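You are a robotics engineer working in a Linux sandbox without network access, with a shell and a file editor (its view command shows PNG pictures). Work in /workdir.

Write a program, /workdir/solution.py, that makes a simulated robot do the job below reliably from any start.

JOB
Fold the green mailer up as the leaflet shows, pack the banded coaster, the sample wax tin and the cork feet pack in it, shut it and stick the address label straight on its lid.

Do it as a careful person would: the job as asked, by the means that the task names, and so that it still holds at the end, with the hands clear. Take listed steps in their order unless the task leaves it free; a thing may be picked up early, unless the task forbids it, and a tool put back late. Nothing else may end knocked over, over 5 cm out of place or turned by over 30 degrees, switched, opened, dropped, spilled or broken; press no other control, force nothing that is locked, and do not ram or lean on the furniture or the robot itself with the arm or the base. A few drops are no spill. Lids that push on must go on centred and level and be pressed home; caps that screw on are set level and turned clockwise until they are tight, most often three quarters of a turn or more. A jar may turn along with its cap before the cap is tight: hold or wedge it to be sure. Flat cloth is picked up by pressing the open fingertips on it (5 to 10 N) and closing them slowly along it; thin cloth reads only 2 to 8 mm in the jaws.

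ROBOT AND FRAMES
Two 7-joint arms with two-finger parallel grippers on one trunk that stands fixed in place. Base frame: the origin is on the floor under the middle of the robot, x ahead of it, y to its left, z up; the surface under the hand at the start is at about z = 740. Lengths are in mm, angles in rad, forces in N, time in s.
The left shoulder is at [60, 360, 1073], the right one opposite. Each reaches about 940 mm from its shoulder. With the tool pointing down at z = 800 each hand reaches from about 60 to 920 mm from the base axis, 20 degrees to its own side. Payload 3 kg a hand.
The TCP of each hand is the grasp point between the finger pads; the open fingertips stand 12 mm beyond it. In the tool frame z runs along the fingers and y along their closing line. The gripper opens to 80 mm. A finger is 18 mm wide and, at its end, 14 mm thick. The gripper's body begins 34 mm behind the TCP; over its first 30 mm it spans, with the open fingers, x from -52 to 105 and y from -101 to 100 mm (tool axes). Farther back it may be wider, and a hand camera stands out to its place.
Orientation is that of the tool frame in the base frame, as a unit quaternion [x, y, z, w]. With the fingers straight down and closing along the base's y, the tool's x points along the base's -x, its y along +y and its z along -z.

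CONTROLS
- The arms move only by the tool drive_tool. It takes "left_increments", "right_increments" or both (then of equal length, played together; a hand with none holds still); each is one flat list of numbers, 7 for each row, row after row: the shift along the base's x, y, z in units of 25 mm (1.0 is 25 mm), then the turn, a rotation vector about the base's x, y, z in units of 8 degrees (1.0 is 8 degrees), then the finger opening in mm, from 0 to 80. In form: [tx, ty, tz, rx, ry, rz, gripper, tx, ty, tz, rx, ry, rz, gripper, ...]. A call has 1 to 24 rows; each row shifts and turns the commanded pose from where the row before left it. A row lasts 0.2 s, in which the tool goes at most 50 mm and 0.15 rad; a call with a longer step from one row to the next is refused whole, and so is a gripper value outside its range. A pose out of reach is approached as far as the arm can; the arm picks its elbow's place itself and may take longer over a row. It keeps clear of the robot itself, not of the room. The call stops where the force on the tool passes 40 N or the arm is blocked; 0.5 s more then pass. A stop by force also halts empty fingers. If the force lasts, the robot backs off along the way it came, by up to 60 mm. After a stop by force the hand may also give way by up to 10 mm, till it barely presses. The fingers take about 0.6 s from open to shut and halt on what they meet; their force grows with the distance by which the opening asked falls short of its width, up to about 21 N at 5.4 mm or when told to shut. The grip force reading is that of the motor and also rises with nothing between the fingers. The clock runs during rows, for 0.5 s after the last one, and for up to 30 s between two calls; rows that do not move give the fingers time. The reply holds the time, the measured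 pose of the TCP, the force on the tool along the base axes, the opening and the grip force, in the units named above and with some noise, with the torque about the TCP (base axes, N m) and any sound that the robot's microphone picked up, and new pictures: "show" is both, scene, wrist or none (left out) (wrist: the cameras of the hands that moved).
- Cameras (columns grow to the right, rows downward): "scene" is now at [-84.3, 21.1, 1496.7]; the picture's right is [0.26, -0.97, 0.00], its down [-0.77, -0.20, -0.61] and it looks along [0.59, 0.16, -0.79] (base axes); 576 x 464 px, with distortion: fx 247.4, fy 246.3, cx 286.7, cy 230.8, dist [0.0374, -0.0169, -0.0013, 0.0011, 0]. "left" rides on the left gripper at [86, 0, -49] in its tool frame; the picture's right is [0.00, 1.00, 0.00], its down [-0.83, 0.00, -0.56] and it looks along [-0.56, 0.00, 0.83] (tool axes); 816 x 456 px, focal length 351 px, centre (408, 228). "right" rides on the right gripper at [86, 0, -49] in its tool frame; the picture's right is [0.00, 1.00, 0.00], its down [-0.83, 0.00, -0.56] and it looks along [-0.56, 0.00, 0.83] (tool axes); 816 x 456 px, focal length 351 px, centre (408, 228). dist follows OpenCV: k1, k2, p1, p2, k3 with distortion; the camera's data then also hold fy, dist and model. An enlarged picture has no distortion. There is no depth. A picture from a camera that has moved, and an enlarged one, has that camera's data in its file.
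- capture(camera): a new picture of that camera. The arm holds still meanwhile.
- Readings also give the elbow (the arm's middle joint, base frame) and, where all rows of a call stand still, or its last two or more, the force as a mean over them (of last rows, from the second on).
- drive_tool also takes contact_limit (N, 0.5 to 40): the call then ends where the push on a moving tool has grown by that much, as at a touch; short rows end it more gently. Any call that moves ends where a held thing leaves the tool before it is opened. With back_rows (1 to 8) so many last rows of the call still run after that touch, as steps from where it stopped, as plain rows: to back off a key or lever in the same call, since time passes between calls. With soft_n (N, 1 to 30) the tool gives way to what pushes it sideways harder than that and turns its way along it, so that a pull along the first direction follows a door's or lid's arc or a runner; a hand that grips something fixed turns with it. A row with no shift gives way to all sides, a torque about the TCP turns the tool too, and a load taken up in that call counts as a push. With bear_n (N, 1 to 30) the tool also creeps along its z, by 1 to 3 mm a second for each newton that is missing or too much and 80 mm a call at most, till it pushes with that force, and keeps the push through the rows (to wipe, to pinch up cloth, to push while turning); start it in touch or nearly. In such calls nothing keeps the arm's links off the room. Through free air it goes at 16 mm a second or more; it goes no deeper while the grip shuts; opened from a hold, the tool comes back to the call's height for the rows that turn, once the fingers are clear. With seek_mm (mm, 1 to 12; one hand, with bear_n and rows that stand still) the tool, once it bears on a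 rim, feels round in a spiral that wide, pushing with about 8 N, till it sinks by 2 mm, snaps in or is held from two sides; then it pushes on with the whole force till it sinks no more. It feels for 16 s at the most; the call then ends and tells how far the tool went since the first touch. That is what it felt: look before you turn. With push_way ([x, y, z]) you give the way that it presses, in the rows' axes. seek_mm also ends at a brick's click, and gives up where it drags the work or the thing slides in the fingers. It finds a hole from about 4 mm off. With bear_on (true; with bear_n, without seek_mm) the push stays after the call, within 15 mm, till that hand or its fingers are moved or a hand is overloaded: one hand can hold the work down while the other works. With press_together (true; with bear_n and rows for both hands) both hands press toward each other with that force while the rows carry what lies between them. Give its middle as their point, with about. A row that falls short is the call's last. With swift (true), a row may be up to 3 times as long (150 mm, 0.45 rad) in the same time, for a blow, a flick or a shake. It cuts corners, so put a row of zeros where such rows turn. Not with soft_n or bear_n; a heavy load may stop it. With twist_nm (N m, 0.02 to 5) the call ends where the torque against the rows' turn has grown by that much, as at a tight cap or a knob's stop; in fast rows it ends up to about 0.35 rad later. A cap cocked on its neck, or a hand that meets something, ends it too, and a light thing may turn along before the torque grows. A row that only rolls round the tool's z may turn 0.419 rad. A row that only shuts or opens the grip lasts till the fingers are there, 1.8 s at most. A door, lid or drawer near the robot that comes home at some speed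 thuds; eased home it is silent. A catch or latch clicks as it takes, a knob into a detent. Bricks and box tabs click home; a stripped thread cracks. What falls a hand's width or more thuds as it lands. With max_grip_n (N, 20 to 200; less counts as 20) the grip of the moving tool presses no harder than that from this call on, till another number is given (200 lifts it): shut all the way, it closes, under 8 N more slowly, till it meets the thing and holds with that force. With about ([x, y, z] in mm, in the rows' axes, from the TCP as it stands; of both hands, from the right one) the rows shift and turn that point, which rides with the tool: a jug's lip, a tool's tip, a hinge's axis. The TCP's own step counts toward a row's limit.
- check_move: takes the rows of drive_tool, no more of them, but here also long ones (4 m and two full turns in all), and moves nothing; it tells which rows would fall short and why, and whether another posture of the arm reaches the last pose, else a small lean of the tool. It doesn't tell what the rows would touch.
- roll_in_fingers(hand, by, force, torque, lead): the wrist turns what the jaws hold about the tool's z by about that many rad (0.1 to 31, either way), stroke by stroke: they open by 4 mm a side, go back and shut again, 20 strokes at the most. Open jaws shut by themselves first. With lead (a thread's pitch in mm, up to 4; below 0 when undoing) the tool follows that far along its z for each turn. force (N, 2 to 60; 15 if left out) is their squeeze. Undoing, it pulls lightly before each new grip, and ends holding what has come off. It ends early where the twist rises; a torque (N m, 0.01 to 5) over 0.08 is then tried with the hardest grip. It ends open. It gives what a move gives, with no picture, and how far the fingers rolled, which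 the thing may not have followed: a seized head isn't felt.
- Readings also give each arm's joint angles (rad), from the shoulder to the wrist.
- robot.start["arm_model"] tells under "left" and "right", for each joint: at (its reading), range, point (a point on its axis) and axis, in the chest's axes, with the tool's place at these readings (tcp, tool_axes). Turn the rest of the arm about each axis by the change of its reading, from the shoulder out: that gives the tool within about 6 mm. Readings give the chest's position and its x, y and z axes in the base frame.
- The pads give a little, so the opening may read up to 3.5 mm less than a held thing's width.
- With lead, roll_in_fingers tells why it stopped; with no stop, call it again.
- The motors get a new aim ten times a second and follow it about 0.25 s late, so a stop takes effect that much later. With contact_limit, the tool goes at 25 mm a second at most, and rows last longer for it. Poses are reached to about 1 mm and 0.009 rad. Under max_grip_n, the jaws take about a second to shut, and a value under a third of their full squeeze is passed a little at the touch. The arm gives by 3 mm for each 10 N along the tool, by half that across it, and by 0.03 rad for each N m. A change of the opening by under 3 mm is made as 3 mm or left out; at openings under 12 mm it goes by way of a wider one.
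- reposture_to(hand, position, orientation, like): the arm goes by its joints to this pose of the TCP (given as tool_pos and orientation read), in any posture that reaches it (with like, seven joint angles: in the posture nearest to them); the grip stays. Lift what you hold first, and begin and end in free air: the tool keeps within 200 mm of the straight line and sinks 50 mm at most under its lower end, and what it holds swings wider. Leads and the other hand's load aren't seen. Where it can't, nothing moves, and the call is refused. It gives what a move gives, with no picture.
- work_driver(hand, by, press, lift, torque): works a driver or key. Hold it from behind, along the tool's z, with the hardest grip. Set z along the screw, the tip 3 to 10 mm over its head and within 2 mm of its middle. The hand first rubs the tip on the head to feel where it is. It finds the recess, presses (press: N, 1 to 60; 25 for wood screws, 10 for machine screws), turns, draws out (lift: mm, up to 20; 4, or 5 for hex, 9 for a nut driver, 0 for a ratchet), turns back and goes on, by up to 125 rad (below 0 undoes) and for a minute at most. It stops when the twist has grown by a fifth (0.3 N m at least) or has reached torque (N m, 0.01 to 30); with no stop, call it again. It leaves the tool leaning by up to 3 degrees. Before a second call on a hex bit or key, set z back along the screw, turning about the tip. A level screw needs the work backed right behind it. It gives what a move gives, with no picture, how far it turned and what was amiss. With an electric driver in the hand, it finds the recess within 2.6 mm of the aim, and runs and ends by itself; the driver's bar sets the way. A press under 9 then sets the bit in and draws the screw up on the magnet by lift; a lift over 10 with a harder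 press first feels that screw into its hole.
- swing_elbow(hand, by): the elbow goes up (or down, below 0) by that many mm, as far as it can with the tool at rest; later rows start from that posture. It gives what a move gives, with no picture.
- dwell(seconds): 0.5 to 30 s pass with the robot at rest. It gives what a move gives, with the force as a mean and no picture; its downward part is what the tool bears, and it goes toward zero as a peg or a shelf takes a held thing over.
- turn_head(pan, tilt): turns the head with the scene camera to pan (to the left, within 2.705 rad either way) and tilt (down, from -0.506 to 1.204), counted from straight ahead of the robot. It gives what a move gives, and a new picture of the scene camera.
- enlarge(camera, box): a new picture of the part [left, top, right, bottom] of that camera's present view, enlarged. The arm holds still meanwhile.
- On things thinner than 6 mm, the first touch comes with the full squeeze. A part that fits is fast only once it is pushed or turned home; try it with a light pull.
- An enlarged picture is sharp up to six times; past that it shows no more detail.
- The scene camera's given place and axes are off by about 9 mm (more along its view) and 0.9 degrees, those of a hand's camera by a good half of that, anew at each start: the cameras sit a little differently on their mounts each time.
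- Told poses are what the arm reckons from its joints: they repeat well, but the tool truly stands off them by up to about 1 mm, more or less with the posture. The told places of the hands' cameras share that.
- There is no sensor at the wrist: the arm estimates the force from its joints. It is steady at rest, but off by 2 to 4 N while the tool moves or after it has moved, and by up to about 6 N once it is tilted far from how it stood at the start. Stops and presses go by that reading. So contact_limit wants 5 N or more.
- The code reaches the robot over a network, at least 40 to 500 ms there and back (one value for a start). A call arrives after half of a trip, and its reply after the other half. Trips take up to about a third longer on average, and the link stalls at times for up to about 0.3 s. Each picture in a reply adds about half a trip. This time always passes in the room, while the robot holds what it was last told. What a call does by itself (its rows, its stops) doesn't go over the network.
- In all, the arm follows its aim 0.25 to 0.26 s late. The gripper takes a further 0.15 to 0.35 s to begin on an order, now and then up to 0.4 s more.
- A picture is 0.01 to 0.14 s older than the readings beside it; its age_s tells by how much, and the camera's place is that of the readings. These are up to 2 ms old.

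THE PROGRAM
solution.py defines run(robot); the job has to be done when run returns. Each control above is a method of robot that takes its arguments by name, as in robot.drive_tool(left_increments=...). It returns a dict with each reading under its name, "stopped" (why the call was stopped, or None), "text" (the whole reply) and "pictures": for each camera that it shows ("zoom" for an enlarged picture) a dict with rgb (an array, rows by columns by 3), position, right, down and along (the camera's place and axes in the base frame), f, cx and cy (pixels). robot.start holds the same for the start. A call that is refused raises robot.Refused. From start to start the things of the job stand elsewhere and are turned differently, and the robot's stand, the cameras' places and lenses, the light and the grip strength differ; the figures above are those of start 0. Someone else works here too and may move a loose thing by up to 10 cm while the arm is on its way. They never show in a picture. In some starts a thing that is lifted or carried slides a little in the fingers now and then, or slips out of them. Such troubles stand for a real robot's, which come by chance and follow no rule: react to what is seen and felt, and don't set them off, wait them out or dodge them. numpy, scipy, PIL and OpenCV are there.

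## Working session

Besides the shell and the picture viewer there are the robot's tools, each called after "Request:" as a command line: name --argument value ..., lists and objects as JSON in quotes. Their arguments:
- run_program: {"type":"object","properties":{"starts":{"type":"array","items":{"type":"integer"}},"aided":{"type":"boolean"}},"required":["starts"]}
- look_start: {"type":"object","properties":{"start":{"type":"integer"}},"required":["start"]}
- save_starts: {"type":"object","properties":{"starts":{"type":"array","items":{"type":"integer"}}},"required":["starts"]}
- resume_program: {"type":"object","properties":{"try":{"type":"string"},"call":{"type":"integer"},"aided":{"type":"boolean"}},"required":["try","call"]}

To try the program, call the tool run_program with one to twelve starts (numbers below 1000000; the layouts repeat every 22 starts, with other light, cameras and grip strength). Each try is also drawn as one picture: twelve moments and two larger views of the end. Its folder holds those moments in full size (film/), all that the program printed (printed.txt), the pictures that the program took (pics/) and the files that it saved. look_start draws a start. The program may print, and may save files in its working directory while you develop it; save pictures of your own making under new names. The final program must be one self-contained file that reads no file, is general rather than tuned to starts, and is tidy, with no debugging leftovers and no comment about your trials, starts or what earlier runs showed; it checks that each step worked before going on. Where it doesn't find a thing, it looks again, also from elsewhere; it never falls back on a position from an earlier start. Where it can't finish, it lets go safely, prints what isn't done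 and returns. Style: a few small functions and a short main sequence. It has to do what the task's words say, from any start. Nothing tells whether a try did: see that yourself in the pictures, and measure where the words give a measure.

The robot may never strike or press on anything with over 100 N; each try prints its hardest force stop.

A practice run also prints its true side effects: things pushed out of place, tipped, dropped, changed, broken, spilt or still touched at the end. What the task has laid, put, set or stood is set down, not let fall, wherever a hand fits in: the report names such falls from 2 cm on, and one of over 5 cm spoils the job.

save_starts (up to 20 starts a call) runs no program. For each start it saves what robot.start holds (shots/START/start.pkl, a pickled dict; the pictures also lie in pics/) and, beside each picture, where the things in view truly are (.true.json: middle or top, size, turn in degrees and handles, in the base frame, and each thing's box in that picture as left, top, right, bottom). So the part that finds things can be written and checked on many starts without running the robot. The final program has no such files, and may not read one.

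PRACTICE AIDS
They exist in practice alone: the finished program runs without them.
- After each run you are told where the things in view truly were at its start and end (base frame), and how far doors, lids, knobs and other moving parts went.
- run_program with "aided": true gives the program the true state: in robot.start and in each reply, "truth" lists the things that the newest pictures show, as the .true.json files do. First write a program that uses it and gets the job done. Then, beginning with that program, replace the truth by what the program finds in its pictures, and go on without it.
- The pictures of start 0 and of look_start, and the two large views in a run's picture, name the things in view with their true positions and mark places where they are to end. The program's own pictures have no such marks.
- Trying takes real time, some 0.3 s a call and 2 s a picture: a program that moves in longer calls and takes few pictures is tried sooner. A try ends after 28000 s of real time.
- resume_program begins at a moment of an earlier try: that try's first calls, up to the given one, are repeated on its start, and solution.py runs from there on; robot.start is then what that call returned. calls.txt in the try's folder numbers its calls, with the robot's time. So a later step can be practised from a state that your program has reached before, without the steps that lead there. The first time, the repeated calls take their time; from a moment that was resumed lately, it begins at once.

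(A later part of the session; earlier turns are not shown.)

```bash
cd /workdir; cat src/b_model.py
```

```text
# ---------------------------------------------------------------- shapes

# Each panel of the blank with its parent and its outline, which begins and ends on its crease.
SPINE = {
    'base': (None, [(-103.2, 63.8), (-103.2, -63.8)]),
    'front': ('base', [(-100.5, -63.8), (-100.5, -130.2), (-10.5, -130.2), (-6, -121.5)]),
    'back': (None, [(100.5, 63.8), (100.5, 131.7)]),
    'lid': ('back', [(92.3, 131.7), (92.3, 256.1)]),
    'tuck': ('lid', [(87.5, 256.1), (87.5, 298), (80, 312), (66, 317.5)])}
EAR = [(99.8, 67.5), (157, 67.5), (159.8, 70.5), (159.8, 113), (135, 126), (99.8, 128.5)]
FLAPS = {
    'front_ear': ('front', [(u, -v) for u, v in EAR[::-1]]),
    'back_ear': ('back', EAR),
    'outer': ('base', [(103.2, -65.5), (170.2, -65.5), (170.2, 65.5), (103.2, 65.5)]),
    'top': ('outer', [(170.2, -61.5), (177.2, -61.5), (177.2, 61.5), (170.2, 61.5)]),
    'inner': ('top', [(177.2, -61.5), (242.3, -58.5), (243.2, -40), (242, 0), (243.2, 40), (242.3, 58.5),
                      (177.2, 61.5)]),
    'wing': ('lid', [(92.2, 134), (105, 137), (120, 146), (135, 163), (150, 188), (150, 229), (92.2, 250)])}


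def mirrored(outline):
    return [(-u, v) for u, v in outline[::-1]]


def part(name, side):
    return name, side * (name in FLAPS)


PANELS = {(name, 0): ((parent, 0), half + mirrored(half)) for name, (parent, half) in SPINE.items()}
PANELS.update({(name, side): (part(parent, side), outline if side == RIGHT else mirrored(outline))
               for side in HAND for name, (parent, outline) in FLAPS.items()})


def mailer_faces(box, angles):
    """Both faces of each panel, counterclockwise as seen from outside the card."""
    moves, faces = {}, []
    for key, (parent, outline) in PANELS.items():
        points = np.c_[outline, [1.45] * len(outline)]
        turn, shift = moves.get(parent, (box.turn, box.origin))
        spin = rot(points[0] - points[-1], angles.get(key, 0))
        turn, shift = moves[key] = turn @ spin, shift + turn @ (points[0] - spin @ points[0])
        points = points @ turn.T + shift
        faces += [points + 1.45 * turn[:, 2], points[::-1] - 1.45 * turn[:, 2]]
    return faces


def mailer_outline(box, angles, count):
    """So many points on each edge of the card."""
    return np.vstack([np.linspace(face, np.roll(face, 1, 0), count, False).reshape(-1, 3)
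                      for face in mailer_faces(box, angles)[::2]])


def block(width, depth, half_height, lift=0):
    corners = vec((1, -1, 0), (1, 1, 0), (-1, 1, 0), (-1, -1, 0)) * (width / 2, depth / 2, 0) + (0, 0, lift)
    low, high = corners - (0, 0, half_height), corners + (0, 0, half_height)
    return [high] + [vec(low[k - 1], low[k], high[k], high[k - 1]) for k in range(4)]


def disc(radius):
    return [radius * vec(*[(cos(angle), sin(angle), 0) for angle in range(0, 360, 15)])]


# Points on the gripper's body, its camera and the wrist, in the tool's axes.
HULL = vec(*[(x, y, z) for x, z in ((-24, -35), (24, -35), (-32, -100), (32, -100)) for y in range(-100, 101, 25)],
           (-53, 0, -47), (70, 0, -49), (110, 0, -49), (110, 0, -88), (-55, 0, -200), (55, 0, -200))

Look = namedtuple('Look', 'image layers height size blur swing least')
LOOKS = {
    'coaster': Look('dark', [(1, block(60, 80, 8)), (0, block(12, 95, 41.5, 49.5))], 8, 62, 15, 45, 0.55),
    'lying coaster': Look('plain', [(1, block(95, 95, 6))], 6, 62, 20, 45, 0.5),
    'tin': Look('gleam', [(0.6, disc(22.3)), (-0.5, disc(19.5))], 16, 30, 4.5, 0, 0.42),
    'cork': Look('red', [(1, block(36, 70, 8))], 8, 50, 20, 90, 0.55),
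    'label': Look('white', [(1, block(76, 114, 0))], 75, 78, 20, 45, 0.7)}


# ---------------------------------------------------------------- room on the table

CELL = 4
GRID = np.dstack([*np.mgrid[100:1000:CELL, -700:700:CELL], np.full((225, 350), TABLE)])

# The x of the table's front and back edge, and how far each spot is from anything and from anything tall.
Table = namedtuple('Table', 'front back room headroom')

# What a piece of work asks of the mailer's place: the margin from its middle to the table's edge, points (u, v)
# with nothing and with nothing tall on them, and how near to a side's shoulder and how far points (0, v) may be.
Needs = namedtuple('Needs', 'margin bare low reaches')
ROLLING = Needs(50, [(243, 90), (243, 115), (205, 140), (165, 170)], [(0, 0)],
                [(RIGHT, -194, 450, 900), (RIGHT, 245, 0, 770), (LEFT, 270, 0, 800), (LEFT, 0, 420, 900)])
WALLING = Needs(100, [(255, 0), (270, 65), (230, 100), (190, 135)], [(0, 0)],
                [(LEFT, 0, 520, 630), (RIGHT, 0, 520, 630)])
CREASING = Needs(85, list(product((185, 230, 278), (40, 85, 125))), [(170, 168), (260, 168), (330, 78), (410, 58)],
                 [(LEFT, 0, 460, 630), (RIGHT, 0, 520, 680)])
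SHUTTING = Needs(100, [(150, 100), (120, 150)], [(175, 65)], [(LEFT, 0, 560, 650), (RIGHT, 0, 530, 630)])


def tidied(shares, holes, specks):
    """A mask of the cells, without holes and specks of these sizes."""
    mask = cv2.morphologyEx(np.uint8(shares > 0.5), cv2.MORPH_CLOSE, np.ones(holes))
    return cv2.morphologyEx(mask, cv2.MORPH_OPEN, np.ones(specks))


def clearance(free):
    """How far each spot is from the nearest one that is not free; below zero within those."""
    return CELL * (cv2.distanceTransform(free, cv2.DIST_L2, 5) - cv2.distanceTransform(1 - free, cv2.DIST_L2, 5))


def best_place(table, box, angles, needs):
    """A place about square to the robot that meets the needs, with room for the card on the way there."""
    def spots(points, share=1):
        x, y, yaw = (start + share * (options - start)).T
        u, v = points[:, :1], points[:, 1:2]
        return np.dstack([x + u * cos(yaw) - v * sin(yaw), y + u * sin(yaw) + v * cos(yaw)])

    def lack(gap, points, share=1, room=table.room):
        return np.maximum(0, gap - View.sample(room, (spots(points, share) - GRID[0, 0, :2])[..., ::-1] / CELL).min(0))

    card = mailer_outline(Frame(np.zeros(3), np.eye(3)), angles, 4)
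    card, start = card[card[:, 2] < 90], np.r_[box.origin[:2], box.yaw]
    options = np.mgrid[0:221:10, -140:141:10, -102:-65:3].reshape(3, -1).T + (table.front + needs.margin, start[1], 0)
    cost = (lack(40, card) / 22) ** 2 + (lack(15, vec(*needs.bare)) / 10) ** 2
    cost += (lack(20, vec(*needs.low), room=table.headroom) / 7) ** 2
    cost += sum((lack(12, card, share) / 2.5) ** 2 for share in (0.25, 0.5, 0.75, 1))
    cost += ((options[:, 2] + 90) / 7) ** 2 + (np.linalg.norm((options - start)[:, :2], axis=1) / 150) ** 2
    for side, v, least, most in needs.reaches:
        reach = np.linalg.norm(spots(vec((0, v)))[0] - (60, -360 * side), axis=1)
        cost += (np.maximum(0, least - reach) / 22) ** 2 + (np.maximum(0, reach - most) / 12) ** 2
    return Frame.flat(*options[cost.argmin()])


# ---------------------------------------------------------------- pictures

WOOD = vec(156, 126, 88)


class View:
    """A picture; errors holds each camera's shift (mm) and turn (degrees) off its told place."""

    def __init__(self, picture, camera, errors):
        self.camera, self.errors, self.focus = camera, errors, picture['f']
        self.position, self.middle = vec(*picture['position']), vec(picture['cx'], picture['cy'])
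        self.axes = np.column_stack([picture['right'], picture['down'], picture['along']])
        rgb = cv2.GaussianBlur(picture['rgb'].astype(np.float32), (0, 0), 0.8) + 6
        red, green, blue = rgb.transpose(2, 0, 1)
        table = (red > 1.05 * green) & (red < 1.55 * green) & (red > 1.4 * blue) & (red > 80)
        if table.mean() > 0.05:
            red, green, blue = (rgb * WOOD / np.median(rgb[table], axis=0)).transpose(2, 0, 1)
        tint, warmth = np.log(green / red), np.log(red / blue)
        self.level = green - red
        self.gleam = np.log(blue / WOOD[2])
        self.green = (tint > 0.2) & (green > blue + 2)
        self.plain = tint < 0.1
        self.wood = (abs(tint + 0.25) < 0.17) & (warmth > 0.36)
        self.red = (tint < -0.62) & (red > 70)
        self.dark = (warmth < 0.3) & (red < 92) & ~self.green
        self.white = (blue > 125) & ~self.green

    def local(self, points):
        error = self.errors[self.camera]
        turn = self.axes @ Rotation.from_rotvec(error[3:], degrees=True).as_matrix()
        return (points - self.position - self.axes @ error[:3]) @ turn

    def flatten(self, local):
        return self.middle + self.focus * local[..., :2] / np.maximum(local[..., 2:], 5)

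    def project(self, points):
        return self.flatten(self.local(points))

    def shows(self, face):
        corners = self.local(face)
        return corners[:, 2].min() > 15 and np.cross(corners, np.roll(corners, -1, 0)).sum(0) @ corners[0] < 0

    def silhouette(self, faces):
        mask = np.zeros(self.level.shape, np.uint8)
        for face in filter(self.shows, faces):
            cv2.fillPoly(mask, [np.int32(self.project(face) * 8)], 1, shift=3)
        return mask

    def misfit(self, faces):
        """How far (mm2) the card reaches out of the faces, and the table into them."""
        scale, mask = self.focus / self.local(faces[0][0])[2], self.silhouette(faces)
        margin, area = np.ones((2 * int(3 * scale) + 1,) * 2), 0
        for colour, own in ((self.green, mask), (self.wood, 1 - mask)):
            patches = cv2.morphologyEx(np.uint8(colour), cv2.MORPH_OPEN, margin)
            pieces = cv2.connectedComponents(patches)[1]
            area += (np.isin(pieces, np.unique(pieces[own & patches > 0])) & (cv2.dilate(own, margin) == 0)).sum()
        return area / scale ** 2

    @staticmethod
    def sample(image, pixels):
        return cv2.remap(image.astype(np.float32), pixels.astype(np.float32), None, cv2.INTER_LINEAR)

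    def bareness(self, place, width):
        """The share of bare table on both sides of a thing of this width."""
        spots = np.dstack(np.meshgrid(np.outer((-1, 1), width / 2 + vec(16, 24, 32)), (-18, 0, 18), 16))
        return self.sample(self.wood, self.project(place.at(spots))).mean()

    def edges(self, faces, reach):
        """Where green meets wood near the outline of the faces.

        Gives the points of the outline as blends of the corners, and for each its pixel and normal.
        """
        corners, blends, first = np.vstack(faces), [], 0
        for face in faces:
            for k in range(len(face) * self.shows(face)):
                count = int(np.linalg.norm(face[k] - face[k - 1]) / 6)
                blends += [(first + (k - 1) % len(face), first + k, (n + 0.5) / count) for n in range(count)]
            first += len(face)
        start, end, share = np.array(blends + [(0, 1, 0)]).T
        blends = np.zeros((len(share), len(corners)))
        blends[range(len(share)), start.astype(int)], blends[range(len(share)), end.astype(int)] = 1 - share, share
        local, flat = self.local(blends @ corners), self.project(corners)
        pixels, scale = self.flatten(local), self.focus / np.maximum(local[:, 2:], 15)
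        normals = (flat[end.astype(int)] - flat[start.astype(int)])[:, ::-1] * (-1, 1)
        normals /= np.linalg.norm(normals, axis=1, keepdims=True) + 1e-6
        steps = np.arange(-reach - 4, reach + 4.1, 0.5)
        lines = pixels[:, None] + (normals * scale)[:, None] * steps[:, None]
        covered = self.sample(self.silhouette(faces), lines)
        level, green, wood = (self.sample(image, lines) for image in (self.level, self.green, self.wood))
        drop = (level[:, :-4] - level[:, 4:])[:, 6:-6]
        best = (drop * green[:, 2:-14] * wood[:, 14:-2] / (1 + (steps[8:-8] / reach) ** 2)).argmax(1) + 8
        rows = np.arange(len(best))[:, None]
        near = best[:, None] + np.arange(-6, 7)
        profile = level[rows, near]
        inside = np.clip((profile - profile[:, -1:]) / np.maximum(profile[:, :1] - profile[:, -1:], 1), 0, 1)
        offset = steps[best] + 0.5 * (inside.sum(1) - 6.5)
        good = (green[rows, near[:, :1]] * wood[rows, near[:, -1:]] > 0.5).all(1) \
            & (covered[:, (steps > 3) & (steps < 5)].max(1) < 0.5) & (covered[:, steps == -3][:, 0] > 0.5)
        return blends[good], (pixels + normals * scale * offset[:, None])[good], (normals / scale)[good]


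def fit_mailer(views, box, angles, loose=(), calibrate=False):
    """The place and the crease angles, and the cameras' errors if asked, that put the outline on the edges."""
    errors = views[0].errors
    guess = np.r_[box.origin[:2], box.yaw, [angles[key] for key in PANELS]]
    spread = np.r_[10, 10, 3, [0.01 if calibrate else 2 if key in loose else 0.8 if angles[key] else 0.4 for key in PANELS]]
    if calibrate:
        guess = np.r_[guess, np.zeros(18)]
        spread = np.r_[spread, 3, 3, 6, 0.3, 0.3, 0.3, [1.5, 1.5, 4, 0.15, 0.15, 0.15] * 2]

    def faces(numbers):
        if calibrate:
            errors.update(zip(('scene', 'left', 'right'), numbers[-18:].reshape(3, 6)))
        return mailer_faces(Frame.flat(*numbers[:3]), dict(zip(PANELS, numbers[3:])))

    def misses(numbers):
        corners = np.vstack(faces(numbers))
        return np.concatenate([((view.project(blends @ corners) - pixels) * normals).sum(1)
                               for view, (blends, pixels, normals) in zip(views, edges)])

    numbers = guess.copy()
    for reach in (14, 10, 6, 4, 3, 2):
        edges = [view.edges(faces(numbers), reach) for view in views]
        miss = misses(numbers)
        rates = np.column_stack([(misses(numbers + step) - miss) / 0.01 for step in 0.01 * np.diag(spread)])
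        change = np.zeros(len(numbers))
        for _ in range(6):
            weights = 1 / (1 + ((miss + rates @ change) / (0.25 * reach)) ** 2)
            normal = (rates.T * weights) @ rates + np.eye(len(numbers))
            change = -np.linalg.solve(normal, (rates.T * weights) @ miss + (numbers - guess) / spread)
        numbers = numbers + change * spread
    faces(numbers)
    return Frame.flat(*numbers[:3]), dict(zip(PANELS, numbers[3:]))


def search(view, image, layers, place, turns, reach, size, step, blur):
    """The place near a given one where a thing's drawing matches the image best, both cast on its plane.

    The drawing is made of layers: (shade, faces in the thing's frame).
    """
    def contrast(picture):
        return picture - cv2.GaussianBlur(picture, (0, 0), blur / step)

    inner, outer = int(size / step), int((size + reach) / step)
    grid = np.dstack([*np.mgrid[-outer:outer + 1, -outer:outer + 1] * step, np.zeros((2 * outer + 1,) * 2)])
    plan, eye = contrast(view.sample(image, view.project(place.at(grid)))), place.local(view.position)
    plan[::2] += 0.02  # a faint grain keeps blank parts from matching by chance
    found = []
    for turn in turns:
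        drawing = np.zeros((6 * inner + 3,) * 2, np.float32)
        for shade, faces in layers:
            for face in faces:
                rays = face @ rot(UP, turn).T - eye
                cast = eye - rays * eye[2] / np.minimum(rays[:, 2:], -20)
                cv2.fillPoly(drawing, [np.int32(np.round(3 * (cast[:, 1::-1] / step + inner) + 1))], shade)
        pattern = contrast(cv2.resize(drawing, (2 * inner + 1,) * 2, interpolation=cv2.INTER_AREA))
        _, score, _, (column, row) = cv2.minMaxLoc(cv2.matchTemplate(plan, pattern, cv2.TM_CCOEFF_NORMED))
        found.append((score, turn, grid[row + inner, column + inner]))
    score, turn, shift = max(found, key=lambda item: item[0])
    return place.moved(shift, turn), score


def spot(view, look, place, reach):
    """Where near this place a loose thing stands in a picture, and how well it matches (up to 1)."""
    place, swing = place.moved((0, 0, look.height)), look.swing

    def match(guess, reach, step, notch):
        turns = notch * np.arange(-(swing // notch), swing // notch + 1)
        return search(view, getattr(view, look.image), look.layers, guess, turns, reach, look.size, step, look.blur)

    tall = look.layers[-1][1][0][0, 2]
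    count = int(reach * tall / np.linalg.norm(view.position - place.origin) / 10) + 1
    tiles = (np.arange(count) * 2 + 1) * reach / count - reach
    place, score = max((match(place.moved((u, v, 0)), reach / count + 3, 1.5, 9) for u in tiles for v in tiles),
                       key=lambda item: item[1])
    for step, notch in ((1.5, 4), (1, 1.5), (0.7, 0.5)):
        swing = min(swing, 4 * notch)
        place, score = match(place, 10 * step, step, notch)
    return place.moved((0, 0, -look.height)), score
```

```bash
cd /workdir; cat src/b_eyes.py
```

```text
class Eyes:
    """Keeps track of the mailer and finds the loose things."""

    def __init__(self, rig):
        self.rig, self.robot = rig, rig.robot
        self.errors = {camera: np.zeros(6) for camera in ('scene', 'left', 'right')}
        self.wide = View(self.robot.turn_head(pan=0.05, tilt=0.92)['pictures']['scene'], 'scene', self.errors)
        self.box, self.angles, self.seen, self.table = None, dict.fromkeys(PANELS, 0), {}, None

    def overview(self, middle, radius):
        """An enlarged picture of the scene camera."""
        ring = self.wide.project(middle + disc(radius)[0])
        window = np.clip([ring.min(0), ring.max(0)], 0, self.wide.level.shape[::-1])
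        reply = self.robot.enlarge(camera='scene', box=window.astype(int).ravel().tolist())
        return View(reply['pictures']['zoom'], 'scene', self.errors)

    def closeup(self, side):
        return View(self.robot.capture(camera=HAND[side])['pictures'][HAND[side]], HAND[side], self.errors)

    def seek(self, view, place, reach, swing):
        """The mailer's rough place, and how well it matches."""
        shape = mailer_faces(Frame(np.zeros(3), np.eye(3)), self.angles)
        return search(view, view.green, [(1, shape)], place, range(-swing, swing + 1, 5), reach, 340, 5, 60)

    def calibrate(self, views):
        """Find the cameras' errors on the flat blank, from a scene picture and some of the hands."""
        told = self.box
        box = fit_mailer(views[1:], self.seek(views[1], told, 50, 0)[0], self.angles)[0]
        true, seen = views[0].local(box.origin), views[0].local(told.origin)
        right, down = np.degrees(true[:2] / true[2] - seen[:2] / seen[2])
        self.errors['scene'] = vec(0, 0, 0, -down, right, 0)
        self.box = fit_mailer(views, box, self.angles, calibrate=True)[0]

    def sweep(self, view, box):
        """Crease angles that explain the picture better, found by changing one crease after another."""
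        @lru_cache(None)
        def cost(angles):
            return view.misfit(mailer_faces(box, dict(zip(PANELS, angles)))) + 3 * abs(angles - start).sum()

        def bent(angles, k):
            def best(options):
                return min(((*angles[:k], angle, *angles[k + 1:]) for angle in options), key=cost)

            return best(best([angles[k], *range(-12, 121, 12)])[k] + vec(0, -4, 4))

        start = vec(*self.angles.values())
        beam = [tuple(start)]
        for _ in range(5):
            last, beam = beam, sorted({bent(angles, k) for angles in beam for k in range(len(start))}, key=cost)[:3]
            if beam == last or view.misfit(mailer_faces(box, dict(zip(PANELS, beam[0])))) < 200:
                break
        return dict(zip(PANELS, beam[0]))

    def locate(self, side=RIGHT, **angles):
        """Measure the mailer anew; the angles are those expected of the creases that were worked."""
        angles = {part(name, side): angle for name, angle in angles.items()}
        self.angles.update(angles)
        views = [self.overview(self.box.at((0, 70, 30)), 330)]
        views += [self.closeup(hand) for hand in HAND if self.rig.pose(hand)[0][2] < 1000]
        fits, guess = [], (self.box, self.angles)
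        for stage in range(4):
            fit = fit_mailer(views, *guess, angles)
            fits += [(views[0].misfit(mailer_faces(*option)) + bias, option) for option, bias in ((fit, 0), (guess, 200))]
            misfit, (box, fitted) = min(fits, key=lambda item: item[0])
            if misfit < 300 or stage == 3:
                break
            if stage == 1:
                guess = self.seek(views[0], self.seek(views[0], box, 130, 30)[0], 30, 5)[0], self.angles
            else:
                box = fit[0] if stage else box
                guess = box, self.sweep(views[0], box)
        self.box, self.seen = box, fitted
        changed = [key for key in PANELS if len(views) == 1 and abs(fitted[key] - self.angles[key]) > 10]
        self.angles.update({key: fitted[key] for key in changed + [key for key in angles if angles[key] % 90]})
        if misfit > 3000:
            raise Snag('the mailer does not look as it should')
        return box

    def demand(self, side=RIGHT, **least):
        for name, angle in least.items():
            if self.seen[part(name, side)] < angle:
                raise Snag('the %s is not folded far enough' % name.replace('_', ' '))

    def stayed(self):
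        """Whether the mailer is still where it was."""
        before, corners = self.box, vec((-100, -64, 0), (100, 64, 0))
        return np.linalg.norm(self.locate().at(corners) - before.at(corners), axis=1).max() < 6

    def recheck(self):
        if not self.stayed():
            raise Snag('the mailer has moved')

    def find(self, name):
        """Search the table for a loose thing with the scene camera, then with a hand's; gives place and picture."""
        look = LOOKS[name]
        areas = [Frame.flat(540, y, -90) for y in (330, 0, -330)]
        for close, area in product((False, True), areas[::-1] if name == 'label' else areas):
            if close:
                side = LEFT if area.origin[1] >= 0 else RIGHT
                self.rig.enter(side, [area.pose((0, -20, 340), DOWN, FRONT)])
                view = self.closeup(side)
                self.rig.park(side)
            else:
                view = self.overview(area.at((0, 0, look.height)), 380)
            place, score = spot(view, look, area, 380)
            if score > look.least:
                return place, view
        raise Snag('the %s was not found' % name)

    def refine(self, name, place):
        """The thing's place as the left hand sees it from nearby."""
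        look = LOOKS[name]
        found, score = spot(self.closeup(LEFT), look._replace(swing=min(18, look.swing)), place, 20)
        if score < look.least + 0.08:
            raise Snag('the %s is not where it was' % name)
        return found

    def lies_inside(self, name):
        """Whether the left hand sees the thing on the mailer's floor or on the coaster."""
        look, view = LOOKS[name], self.closeup(LEFT)
        for level in (3, 15):
            found, score = spot(view, look, self.box.moved((0, 0, level)), 75)
            if score > look.least - 0.08 and (abs(self.box.local(found.origin)[:2]) < (85, 50)).all():
                return True
        return False

    def label_on_lid(self):
        """The label's u, v and turn, if it lies on the lid."""
        box, look = self.locate(), LOOKS['label']._replace(height=68, swing=27)
        found, score = spot(self.overview(box.at((0, 0, 68)), 160), look, box, 40)
        return (*box.local(found.origin)[:2], found.yaw - box.yaw) if score > look.least - 0.1 else None

    def measure_table(self, view):
        """Its edges, and the leaflet on it, from a scene picture of the flat blank."""
        pixels, (x, y, _) = view.project(GRID), self.box.origin
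        top = tidied(view.sample(view.wood | view.green, pixels), (3, 3), (5, 5))[:, abs(GRID[0, :, 1] - y - 80) < 200]
        xs = GRID[:, :1, 0]
        front = np.clip(np.median((xs * (top == 0) * (xs < x - 100)).max(0)), x - 200, x - 130)
        back = np.clip(np.median((xs * top).max(0)), x + 300, x + 480)
        tall = tidied(view.sample(view.white, pixels), (15, 15), (1, 41)) * (xs > x)
        self.table = Table(front, back, np.ones(tall.shape), clearance(1 - tall))

    def chart(self, names=()):
        """Map how far each spot of the table is from these loose things and from all that is not table."""
        view = self.overview(self.box.at((0, 70, 0)), 520)
        if not self.table:
            self.measure_table(view)
        pixels = view.project(GRID)
        free = tidied(view.sample(view.wood | view.green, pixels), (3, 3), (1, 1))
        hidden = view.sample(view.silhouette(mailer_faces(self.box, self.angles)), pixels)
        hidden = cv2.dilate(hidden, np.ones((5, 5))) > 0
        free[hidden] = self.table.room[hidden] > 0
        free[GRID[..., 0] < self.table.front + 15] = 1
        for name in names:
            spots, corners = self.find(name)[0].local(GRID), LOOKS[name].layers[0][1][0]
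            free[(abs(spots) < abs(corners).max(0))[..., :2].all(2)] = 0
        self.table = self.table._replace(room=clearance(free))

    def crowding(self, pose):
        """How much too near a hand that comes down to this pose gets to the wall and to the mailer."""
        hand, card = pose[0] + HULL @ pose[1].T, mailer_outline(self.box, self.angles, 10)
        gaps = np.linalg.norm(card[:, None, :2] - hand[:, :2], axis=2)[card[:, 2:] > hand[:, 2] - 8]
        return max(0, hand[:, 0].max() - self.table.back + 4) + 25 - gaps.min(initial=25)


def survey(rig, eyes):
    """Find the flat blank, and look at it with both hands to learn how the cameras truly sit."""
    for side in HAND:
        rig.park(side)
    for error in eyes.errors.values():
        error[:] = 0
    middle = Frame.flat(480, 40, -90)
    views = [eyes.overview(middle.at((0, 90, 0)), 460)]
    box, score = eyes.seek(views[0], middle, 220, 45)
    if score < 0.55:
        raise Snag('the blank was not found')
    eyes.box = box = fit_mailer(views, box, eyes.angles)[0]
    for side in HAND:
        poses = [box.on(side).pose(point, DOWN, camera, 80) for point, camera in
                 (((150, -20, 200), FRONT), ((-50, -20, 200), FRONT), ((70, 130, 190), OUT), ((80, -40, 120), OUT))]
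        rig.enter(side, poses)
        for pose in poses:
            rig.go(side, [pose] + STILL)
            views.append(eyes.closeup(side))
        rig.park(side)
    eyes.recheck()
    eyes.calibrate(views)
```

```bash
cd /workdir; sed -n 1,420p src/c_steps.py
```

```text
# ---------------------------------------------------------------- front and back wall

BACK_CREASE = vec(0, 63.8, 1.45)
LID_CREASE = vec(0, 63.8, 69.35)


def edge_pose(box, tilt, push, dip=87, height=0.8, opening=70):
    """The near fingertip against the blank's front edge, with the base tilted about its back crease."""
    edge = BACK_CREASE - (194 - push) * along(tilt) + (45, 0, height)
    return box.tip(edge + opening / 2 * along(dip - 90), along(dip), OUT, opening)


def wall_pose(box, tilt, dip, height=0, opening=0, reach=50):
    """The grip on the front wall, with the base tilted about its back crease."""
    crease = BACK_CREASE - 127.6 * along(tilt) + (45, 0, height)
    return box.pose(crease - reach * along(dip), along(dip), OUT, opening)


def pin_pose(box, u, v, height=0):
    """The left hand's shut fingers on the blank, leaning out of the way."""
    return box.tip((u, v, 9 + height), rot(UP, 45) @ along(120), (1, -1, 0), 0)


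def pin(rig, box, u, v):
    rig.go(LEFT, [pin_pose(box, u, v, 30)], 25)
    rig.go(LEFT, [pin_pose(box, u, v)], 10)
    rig.press(LEFT, 27, STILL * 4, bear_on=True)


def unpin(rig, shift):
    rig.press(LEFT, 8, STILL * 3)
    position, _ = rig.aim[LEFT] = rig.pose(LEFT)
    rig.go(LEFT, [(position + (0, 0, 30), None, None), (position + shift, None, None)])


def feel_edge(rig, box, dip, height, give):
    """Push on till the edge springs the finger open by so much; gives how far that took."""
    for push in np.arange(1, 17, 1.2):
        rig.go(box.side, [edge_pose(box, 0, push, dip, height)], 3)
        if rig.width(box.side) > 70 + give:
            break
    return push


def lever_edge(rig, box):
    """Lever the front edge up by friction, so that it stays a little off the table."""
    side, start = RIGHT, edge_pose(box, 0, -7)
    rig.go(side, [raised(start, 20), raised(start, 5)], 15)
    rig.go(side, [start], 3)
    rig.press(side, 6, STILL * 3)
    rig.aim[side] = raised(start, -1)[:2]
    push = feel_edge(rig, box, 87, 0.8, 1.45)
    rig.go(side, [edge_pose(box, tilt, push + 1) for tilt in (1.5, 5, 11, 18, 26, 34)] + STILL * 2, 10)
    rig.go(side, [edge_pose(box, 30, push - 6), edge_pose(box, 28, -25)], 11)
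    rig.aim[side] = rig.pose(side)


def scoop_edge(rig, box):
    """Lever the raised edge up again, slip the finger under it and grip; tells if that worked."""
    side = box.side
    rig.go(side, [edge_pose(box, 0, -16, 72, 25)], 20)
    rig.go(side, [edge_pose(box, 0, -14, 72, 4)], 8)
    push = feel_edge(rig, box, 72, 4, 0.5)
    arc = (5, 0.5, 72), (12, 1.5, 70), (20, 3, 64), (28, 5, 58), (36, 8, 56), (42, 12, 56)
    rig.go(side, [edge_pose(box, tilt, push + more, dip, 4) for tilt, more, dip in arc], 8)
    rig.go(side, [edge_pose(box, 42, push + 12, 56, 4, 40), wall_pose(box, 47, 58, opening=40, reach=57)], 5)
    if not has_card(rig, side):
        rig.go(side, [fingers(70), edge_pose(box, 40, -25)], 20)
    return rig.holding[side]


def has_card(rig, side):
    rig.go(side, [fingers(0)], jolts=1)
    rig.holding[side] = 1.2 < rig.width(side) < 8
    return rig.holding[side]


def grip_card(rig, side):
    if not has_card(rig, side):
        raise Snag('the %s hand has missed the card' % HAND[side])


def shift_mailer(rig, eyes, side, needs):
    """Slide the mailer, which this hand holds, to the place that best meets the needs."""
    start, goal = eyes.box, best_place(eyes.table, eyes.box, eyes.angles, needs)
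    position, tool = rig.aim[side]
    rig.go(side, [(origin + turn @ start.local(position), turn @ start.turn.T @ tool, None) for origin, turn in
                  between((start.origin, start.turn), (goal.origin, goal.turn), 20, 0.05)] + STILL, 25)
    eyes.box = goal
    return goal


def lift_front(rig, box, tilt, dip):
    """Get a deep grip on the front wall while the left hand pins the blank down."""
    pin(rig, box, 0, 105)
    if dip > 35:
        way = [wall_pose(box, tilt, dip, opening=50, reach=reach) for reach in (130, 55)]
        rig.go(RIGHT, [(position, wall_pose(box, 0, max(60, dip))[1], 50) for position, _, _ in way], 20)
        grip_card(rig, RIGHT)
    else:
        tilt = 47
        for _ in range(5):
            lever_edge(rig, box)
            if scoop_edge(rig, box):
                break
        else:
            raise Snag('the front edge would not lift')
    rig.go(RIGHT, [wall_pose(box, share * tilt, 60, reach=57) for share in (0.64, 0.32, 0.04)], 11)
    rig.go(RIGHT, [fingers(16), wall_pose(box, 0, 60, opening=16)], 5)
    grip_card(rig, RIGHT)
    unpin(rig, (0, 0, 50))


def roll_over(rig, box):
    """Swing the base over the pinned back wall and back again."""
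    pin(rig, box, -60, 200)
    rig.go(RIGHT, [wall_pose(box, *point) for point in ((15, 60), (30, 60), (45, 60), (60, 64), (75, 72), (90, 80))], 11)
    rig.press(RIGHT, 12, [wall_pose(box, 102, 84), wall_pose(box, 104, 108)], 8, bear_on=True)
    unpin(rig, (0, 150, 150))
    rig.press(RIGHT, 10, [wall_pose(box, *point) for point in ((114, 109), (126, 110), (135, 111))], 6)
    rig.press(RIGHT, 10, STILL * 20)
    rig.aim[RIGHT] = rig.pose(RIGHT)
    back = (122, 108), (105, 100), (90, 85), (75, 78), (55, 80), (35, 85), (15, 90), (0, 90)
    rig.go(RIGHT, [wall_pose(box, tilt, dip, 4 if tilt > 20 else 11) for tilt, dip in back], 11)


def overbend_front(rig, box):
    rig.press(RIGHT, 6)
    rig.press(RIGHT, 6, [wall_pose(box, 0, 121, 4)] + STILL * 18, 8)
    rig.go(RIGHT, [wall_pose(box, 0, 100, 4), wall_pose(box, 0, 72, 4), fingers(56)] + STILL, 15)
    rig.aim[RIGHT] = rig.pose(RIGHT)
    rig.go(RIGHT, [wall_pose(box, 0, 72, opening=56, reach=150)], 15)


def raise_back(rig, eyes):
    box, tilt = eyes.box, eyes.seen['base', 0]
    rig.enter(LEFT, [pin_pose(box, 0, 105, 30), pin_pose(box, -60, 160)])
    rig.enter(RIGHT, [edge_pose(box, 0, -7, height=150), edge_pose(box, 0, -7, height=20), wall_pose(box, 0, 60),
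                      wall_pose(box, 90, 90)])
    eyes.recheck()
    lift_front(rig, box, tilt, tilt + eyes.seen['front', 0])
    eyes.angles.update({('base', 0): 0, ('front', 0): 60})
    roll_over(rig, shift_mailer(rig, eyes, RIGHT, ROLLING))
    rig.park(LEFT)


def raise_walls(rig, eyes):
    eyes.chart(('coaster', 'tin', 'cork'))
    if eyes.seen['back', 0] < 30:
        raise_back(rig, eyes)
    else:
        hold_front(rig, eyes, RIGHT, 65, 45)
        rig.go(RIGHT, [wall_pose(eyes.box, 0, 90, 11)], 11)
    eyes.angles.update({('front', 0): 90, ('back', 0): 62})
    overbend_front(rig, shift_mailer(rig, eyes, RIGHT, WALLING))
    rig.park(RIGHT)
    eyes.locate(front=62, back=62)
    eyes.demand(front=45, back=45)


# ---------------------------------------------------------------- side walls

WALL = dict(front_ear=90, back_ear=90, outer=90, top=90, inner=90)
HEEL = -104.7


def hold_pose(box, angle, opening=0, height=0, u=64):
    """The grip on the front wall, which stands at this angle."""
    return box.pose((u, -63.8, 1.45) - (50 + height) * along(angle), along(angle), OUT, opening)


def hold_front(rig, eyes, side, angle, u=64):
    way = [hold_pose(eyes.box.on(side), angle, 50, height, u) for height in (70, 0)]
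    rig.enter(side, way)
    eyes.recheck()
    rig.go(side, way[1:], 20)
    grip_card(rig, side)


def free_front(rig, box, angle, u=64):
    rig.go(box.side, [fingers(opening) for opening in (7, 12, 18, 26, 36)])
    rig.go(box.side, [hold_pose(box, angle, 36, 90, u)], 20)


def ear_pose(box, end, wall, angle, reach, outward, backward, turn, height=0):
    """The shut fingers behind an ear of the back (end 1) or front (end -1) wall."""
    up, inward = vec(0, end * cos(wall), sin(wall)), vec(0, -end * sin(wall), cos(wall))
    ear = vec(cos(angle), 0, 0) + inward * sin(angle)
    behind = vec(sin(angle), 0, 0) - inward * cos(angle)
    z = -unit(vec(np.tan(np.radians(outward)), np.tan(np.radians(backward)), 1))
    point = (99.8, end * 63.8, 1.45) + (39 - 3 * end) * up + reach * ear + (14.5 + end / 2) * behind
    return box.tip(point - height * z, z, (cos(turn), -sin(turn), 0), 0)


def crease_ear(rig, side, way, back):
    rig.go(side, way, 12)
    rig.wait(4)
    rig.go(side, back, 20)


def crease_ears(rig, box):
    """Overbend both ears of this side, so that they stay about square."""
    def front(angle, reach=45, height=0):
        return ear_pose(box, -1, 88, angle, reach, 20, 0, 30, height)

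    def back(angle, reach=44, outward=20, backward=-10, turn=70, wall=72, height=0):
        return ear_pose(box, 1, wall, angle, reach, outward, backward, turn, height)

    side, behind = box.side, back(-25, 52, 27, -15, 0, 66)
    fore = [front(-12, 38)] + [front(angle) for angle in (15, 40, 65, 90, 115, 135, 149)]
    around = [box.pose((195, 10, 130), lean(27), OUT, 0)]
    around += [(behind[0] + box.axes @ shift, *behind[1:]) for shift in ((42, 0, 50), (38, 0, 0), (20, 0, 0))]
    aft = [back(0, 52, 27, -15, 0), back(30, 52, 27, -15, 10), back(60, 50, 22, -12, 35), back(90, 48, 20, -10, 55),
           back(120, turn=60), back(145), back(160), back(174)]
    rig.enter(side, [front(-12, 38, 100)] + fore + around + aft)
    crease_ear(rig, side, fore, [front(120), front(90), front(65), front(65, height=70)])
    rig.go(side, around[:3])
    crease_ear(rig, side, around[3:] + aft, [back(150), back(130, 42), back(115, 42, height=25), back(100, height=80)])


def inner_pose(box, u, z, outward, opening):
    """The inner fingertip at (u, z); it keeps to the front of a flap that points at the leaflet."""
    shy = np.interp(u, (130, 210), (0, 27)) * np.interp(box.yaw, (-75, -65), (0, box.side == RIGHT))
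    point = vec(u, -5 - shy, z) + (opening / 2 + 7) * lean(outward - 90)
    return box.tip(point, lean(outward), FRONT, opening)


def flap_pose(box, angle, outward, under=14, into=1.5):
    """The shut fingers under the free edge of the side flap, which is raised by this angle."""
    flap = lean(-90 - angle)
    edge = (103.2, 0, 1.45) + 139 * flap + 1.45 * lean(-angle)
    point = edge + under * (lean(outward) if angle + outward < 90 else -flap) + (7 - into) * lean(outward - 90)
    return inner_pose(box, point[0], point[2], outward, 0)


def roll_poses_side(box):
    """The inner finger leads the inner wall over the ears and down."""
    arc = (25, 20, 40), (50, 20, 70), (75, 20, 70), (95, 15, 66), (115, 8, 58), (130, 0, 52)
    return [inner_pose(box, 100 - 48 * sin(angle) + 5 * cos(angle), 72 + 48 * cos(angle) + 5 * sin(angle), *hand)
            for angle, *hand in arc]


def straddle_pose(box, opening, z, outward=0):
    """The fingers on both faces of the double wall."""
    return box.tip((104.7 - max(opening, 9.5) / 2, 0, z), lean(outward), FRONT, opening)


def palm_pose(box, outward, opening):
    """The same, with the hand tilted about its palm, which rests on the wall's top."""
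    return box.pose((100, 0, 76) + 35 * lean(outward), lean(outward), FRONT, opening)


def tip_up(rig, box, tilt, front, pivot=HEEL):
    """The hand that holds the front wall tips the box toward itself."""
    rig.go(-box.side, [hold_pose(box.tipped(tilt * k / 3, pivot).on(-box.side), front) for k in (1, 2, 3)], 10)
    return box.tipped(tilt, pivot)


def lift_flap(rig, box, tilt, front):
    """Tip the box, get under the flat side flap and raise it while the box is set down again."""
    side, tipped = box.side, tip_up(rig, box, tilt, front)
    stages = list(zip(tilt * vec(1, 1, 0.75, 0.4, 0, 0, 0, 0), (0, 12, 28, 46, 65, 76, 84, 91)))
    poses = [flap_pose(box.tipped(now, HEEL), angle, now + (15 if angle else 12), 16, 3) for now, angle in stages]
    beside = [flap_pose(tipped, 0, tilt + 8, -70, -10), flap_pose(tipped, 0, tilt + 8, 24, -12)]
    rig.enter(side, beside + poses + roll_poses_side(box))
    rig.go(side, beside[1:], 20)
    for (now, _), pose in zip(stages, poses):
        rig.together({side: [pose], -side: [hold_pose(box.tipped(now, HEEL).on(-side), front)]}, 8)


def push_flap(rig, box, angle):
    """Push the side flap upright from the angle at which it rests."""
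    side, rest = box.side, min(50, angle - 2)
    beside = [flap_pose(box, rest, 8, -60, -16), flap_pose(box, rest, 8, 14, -14)]
    way = [flap_pose(box, angle, min(15, angle / 4.5)) for angle in (rest, rest / 2 + 30, 60, 70, 77, 84, 90)]
    rig.enter(side, beside + way + roll_poses_side(box), TABLE + 180)
    rig.go(side, beside[1:], 20)
    rig.go(side, way, 10)


def roll_wall(rig, box):
    side, rig.clicks = box.side, 0
    rig.go(side, roll_poses_side(box), 10)
    rig.go(side, [straddle_pose(box, opening, max(29, opening - 4)) for opening in range(48, 19, -4)], 5)


def lock_wall(rig, box):
    """Pinch the double wall and press on it; ease its tabs along the floor till they click into their slots."""
    side = box.side
    rig.go(side, [straddle_pose(box, 14, 29, -3), straddle_pose(box, 7.5, 29, 2), straddle_pose(box, 7.5, 29, 8)],
           5, turn=0.04)
    rig.begun.add(side)
    for force in (21, 21, 18, 24, 21):
        rig.go(side, [straddle_pose(box, 7.5, 29, outward) for outward in (-6, 8, 0)], turn=0.06, jolts=2)
        rig.press(side, 29, STILL * 14)
        rig.press(side, 29, [fingers(14)] + STILL * 10)
        if rig.clicks < 2:
            rig.press(side, force, STILL * 5 + [fingers(10.5)] + STILL * 6)
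            rig.press(side, force, [palm_pose(box, -8.5, 10.5)], turn=0.005)
            rig.press(side, 29, STILL * 5 + [palm_pose(box, 0, 14)] + STILL * 6, turn=0.02)
        position, tool = rig.aim[side] = rig.pose(side)
        rig.go(side, [(position + (0, 0, 9), None, None)])
        if rig.clicks >= 2:
            return
    raise Snag('the tabs did not click home')


def leave_wall(rig, box):
    rig.go(box.side, [fingers(26)] + STILL + [box.tip((99, 0, 110), DOWN, FRONT, 26)], 15)
    rig.park(box.side)


def ear_grip_pose(box, wall, opening=0, away=0):
    """The grip on the back ear, with the back wall at this angle."""
    point = (99.8, 63.8, 1.45) - 46 * along(180 - wall) - 44 * along(90 - wall)
    return box.pose(point - away * along(165 - wall), along(165 - wall), FRONT, opening)


def span_pose(box, shift=0, height=0, tilt=16, opening=80):
    """One fingertip on the top edge of the back ear, the other against the front wall."""
    skew = rot(UP, -10)
    point = (103, 20 + shift, 58.5 + height) - (opening / 2 + 14) * skew @ along(-tilt)
    return box.tip(point, skew @ along(90 - tilt), skew @ OUT, opening)


def stand_walls(rig, eyes, side):
    """Bring front and back wall upright by their ears, and leave the other hand holding them so."""
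    box = eyes.box.on(side)
    way = [ear_grip_pose(box, wall) for wall in (62, 72, 82, 91)]
    rig.enter(side, [ear_grip_pose(box, 62, 30, 70)] + way)
    eyes.recheck()
    rig.go(side, [ear_grip_pose(box, 62, 30)], 15)
    grip_card(rig, side)
    rig.press(side, 6, way[1:], 8)
    rig.press(side, 22, bear_on=True)
    rig.enter(-side, [span_pose(box.on(-side), -30, 70), span_pose(box.on(-side))])
    other = eyes.locate(-side, back=90, outer=8).on(-side)
    rig.go(-side, [span_pose(other, -30, 22)], 10)
    rig.go(-side, [span_pose(other, -12, 20), span_pose(other, -2, 12), span_pose(other, 0, 3)], 6)
    rig.press(-side, 22)
    rig.press(-side, 22, [span_pose(other, 0, 3, 0, 76)] + STILL * 4, 2, bear_on=True)
    rig.go(side, [fingers(22)] + STILL + [ear_grip_pose(box, 91, 22, 50), box.tip((170, -20, 170), lean(8), FRONT, 0)], 20)


def leave_front(rig, box):
    """The hand that holds the front wall sets the box down and lets go; both hands leave."""
    holder = box.on(-box.side)
    rig.go(holder.side, [hold_pose(holder, 88), hold_pose(holder, 78)], 10)
    free_front(rig, holder, 78)
    rig.park(box.side)
    rig.park(holder.side)


def fold_ears(rig, eyes, side, pivot):
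    hold_front(rig, eyes, -side, 78)
    box = eyes.locate(front=78).on(side)
    crease_ears(rig, tip_up(rig, box, 22, 88, pivot))
    rig.rise(side)
    leave_front(rig, box)
    eyes.locate(side, front=65, front_ear=87, back_ear=87)
    eyes.demand(side, front_ear=65, back_ear=65)


def crease_flap(rig, eyes, side):
    if eyes.seen['outer', side] < 28:
        hold_front(rig, eyes, -side, 78)
        box = eyes.locate(front=78).on(side)
        lift_flap(rig, box, 22, 88)
        rig.wait(3)
        rig.go(side, [inner_pose(box, u, z, 15, 0) for u, z in ((135, 120), (180, 105), (215, 160))], 20)
        leave_front(rig, box)
    eyes.locate(side, front=65, outer=42)
    eyes.demand(side, outer=28)


def first_wall(rig, eyes, side):
    stand_walls(rig, eyes, side)
    box = eyes.locate(front=88, back=88).on(side)
    eyes.demand(front=76, back=76)
    push_flap(rig, box, eyes.seen['outer', side])
    rig.press(-side, 10, bear_on=True)
    box = eyes.locate(side, outer=88).on(side)
    eyes.demand(side, outer=75)
    roll_wall(rig, box)
    rig.aim[-side] = rig.pose(-side)
    rig.go(-side, [span_pose(box.on(-side), -6, 15), span_pose(box.on(-side), -20, 70)], 8)
    lock_wall(rig, box)
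    leave_wall(rig, box)
    rig.park(-side)


def second_wall(rig, eyes, side):
    rest = eyes.seen['outer', side]
    hold_front(rig, eyes, -side, 87)
    box = eyes.locate().on(side)
    if rest < 18:
        lift_flap(rig, box, 26, 87)
    else:
        push_flap(rig, box, rest)
    box = eyes.locate(side, outer=90).on(side)
    eyes.demand(side, outer=75)
    roll_wall(rig, box)
    free_front(rig, box.on(-side), 87)
    lock_wall(rig, box)
    rig.park(-side)
    eyes.box = Frame.flat(*box.origin[:2], -90)
    rig.go(side, [straddle_pose(box, 8, 31)] + STILL + [straddle_pose(eyes.box.on(side), 8, 31)], 8)
    leave_wall(rig, eyes.box.on(side))


def close_side(rig, eyes, side, roll):
    if side not in rig.begun and eyes.seen['inner', side] < 24:
        roll(rig, eyes, side)
    eyes.locate(side, front=88, back=89, **WALL)
    eyes.demand(side, outer=80, inner=70)


# ---------------------------------------------------------------- packing

# How high above its foot a thing is gripped, and for each turn of the jaws its width and their opening.
```

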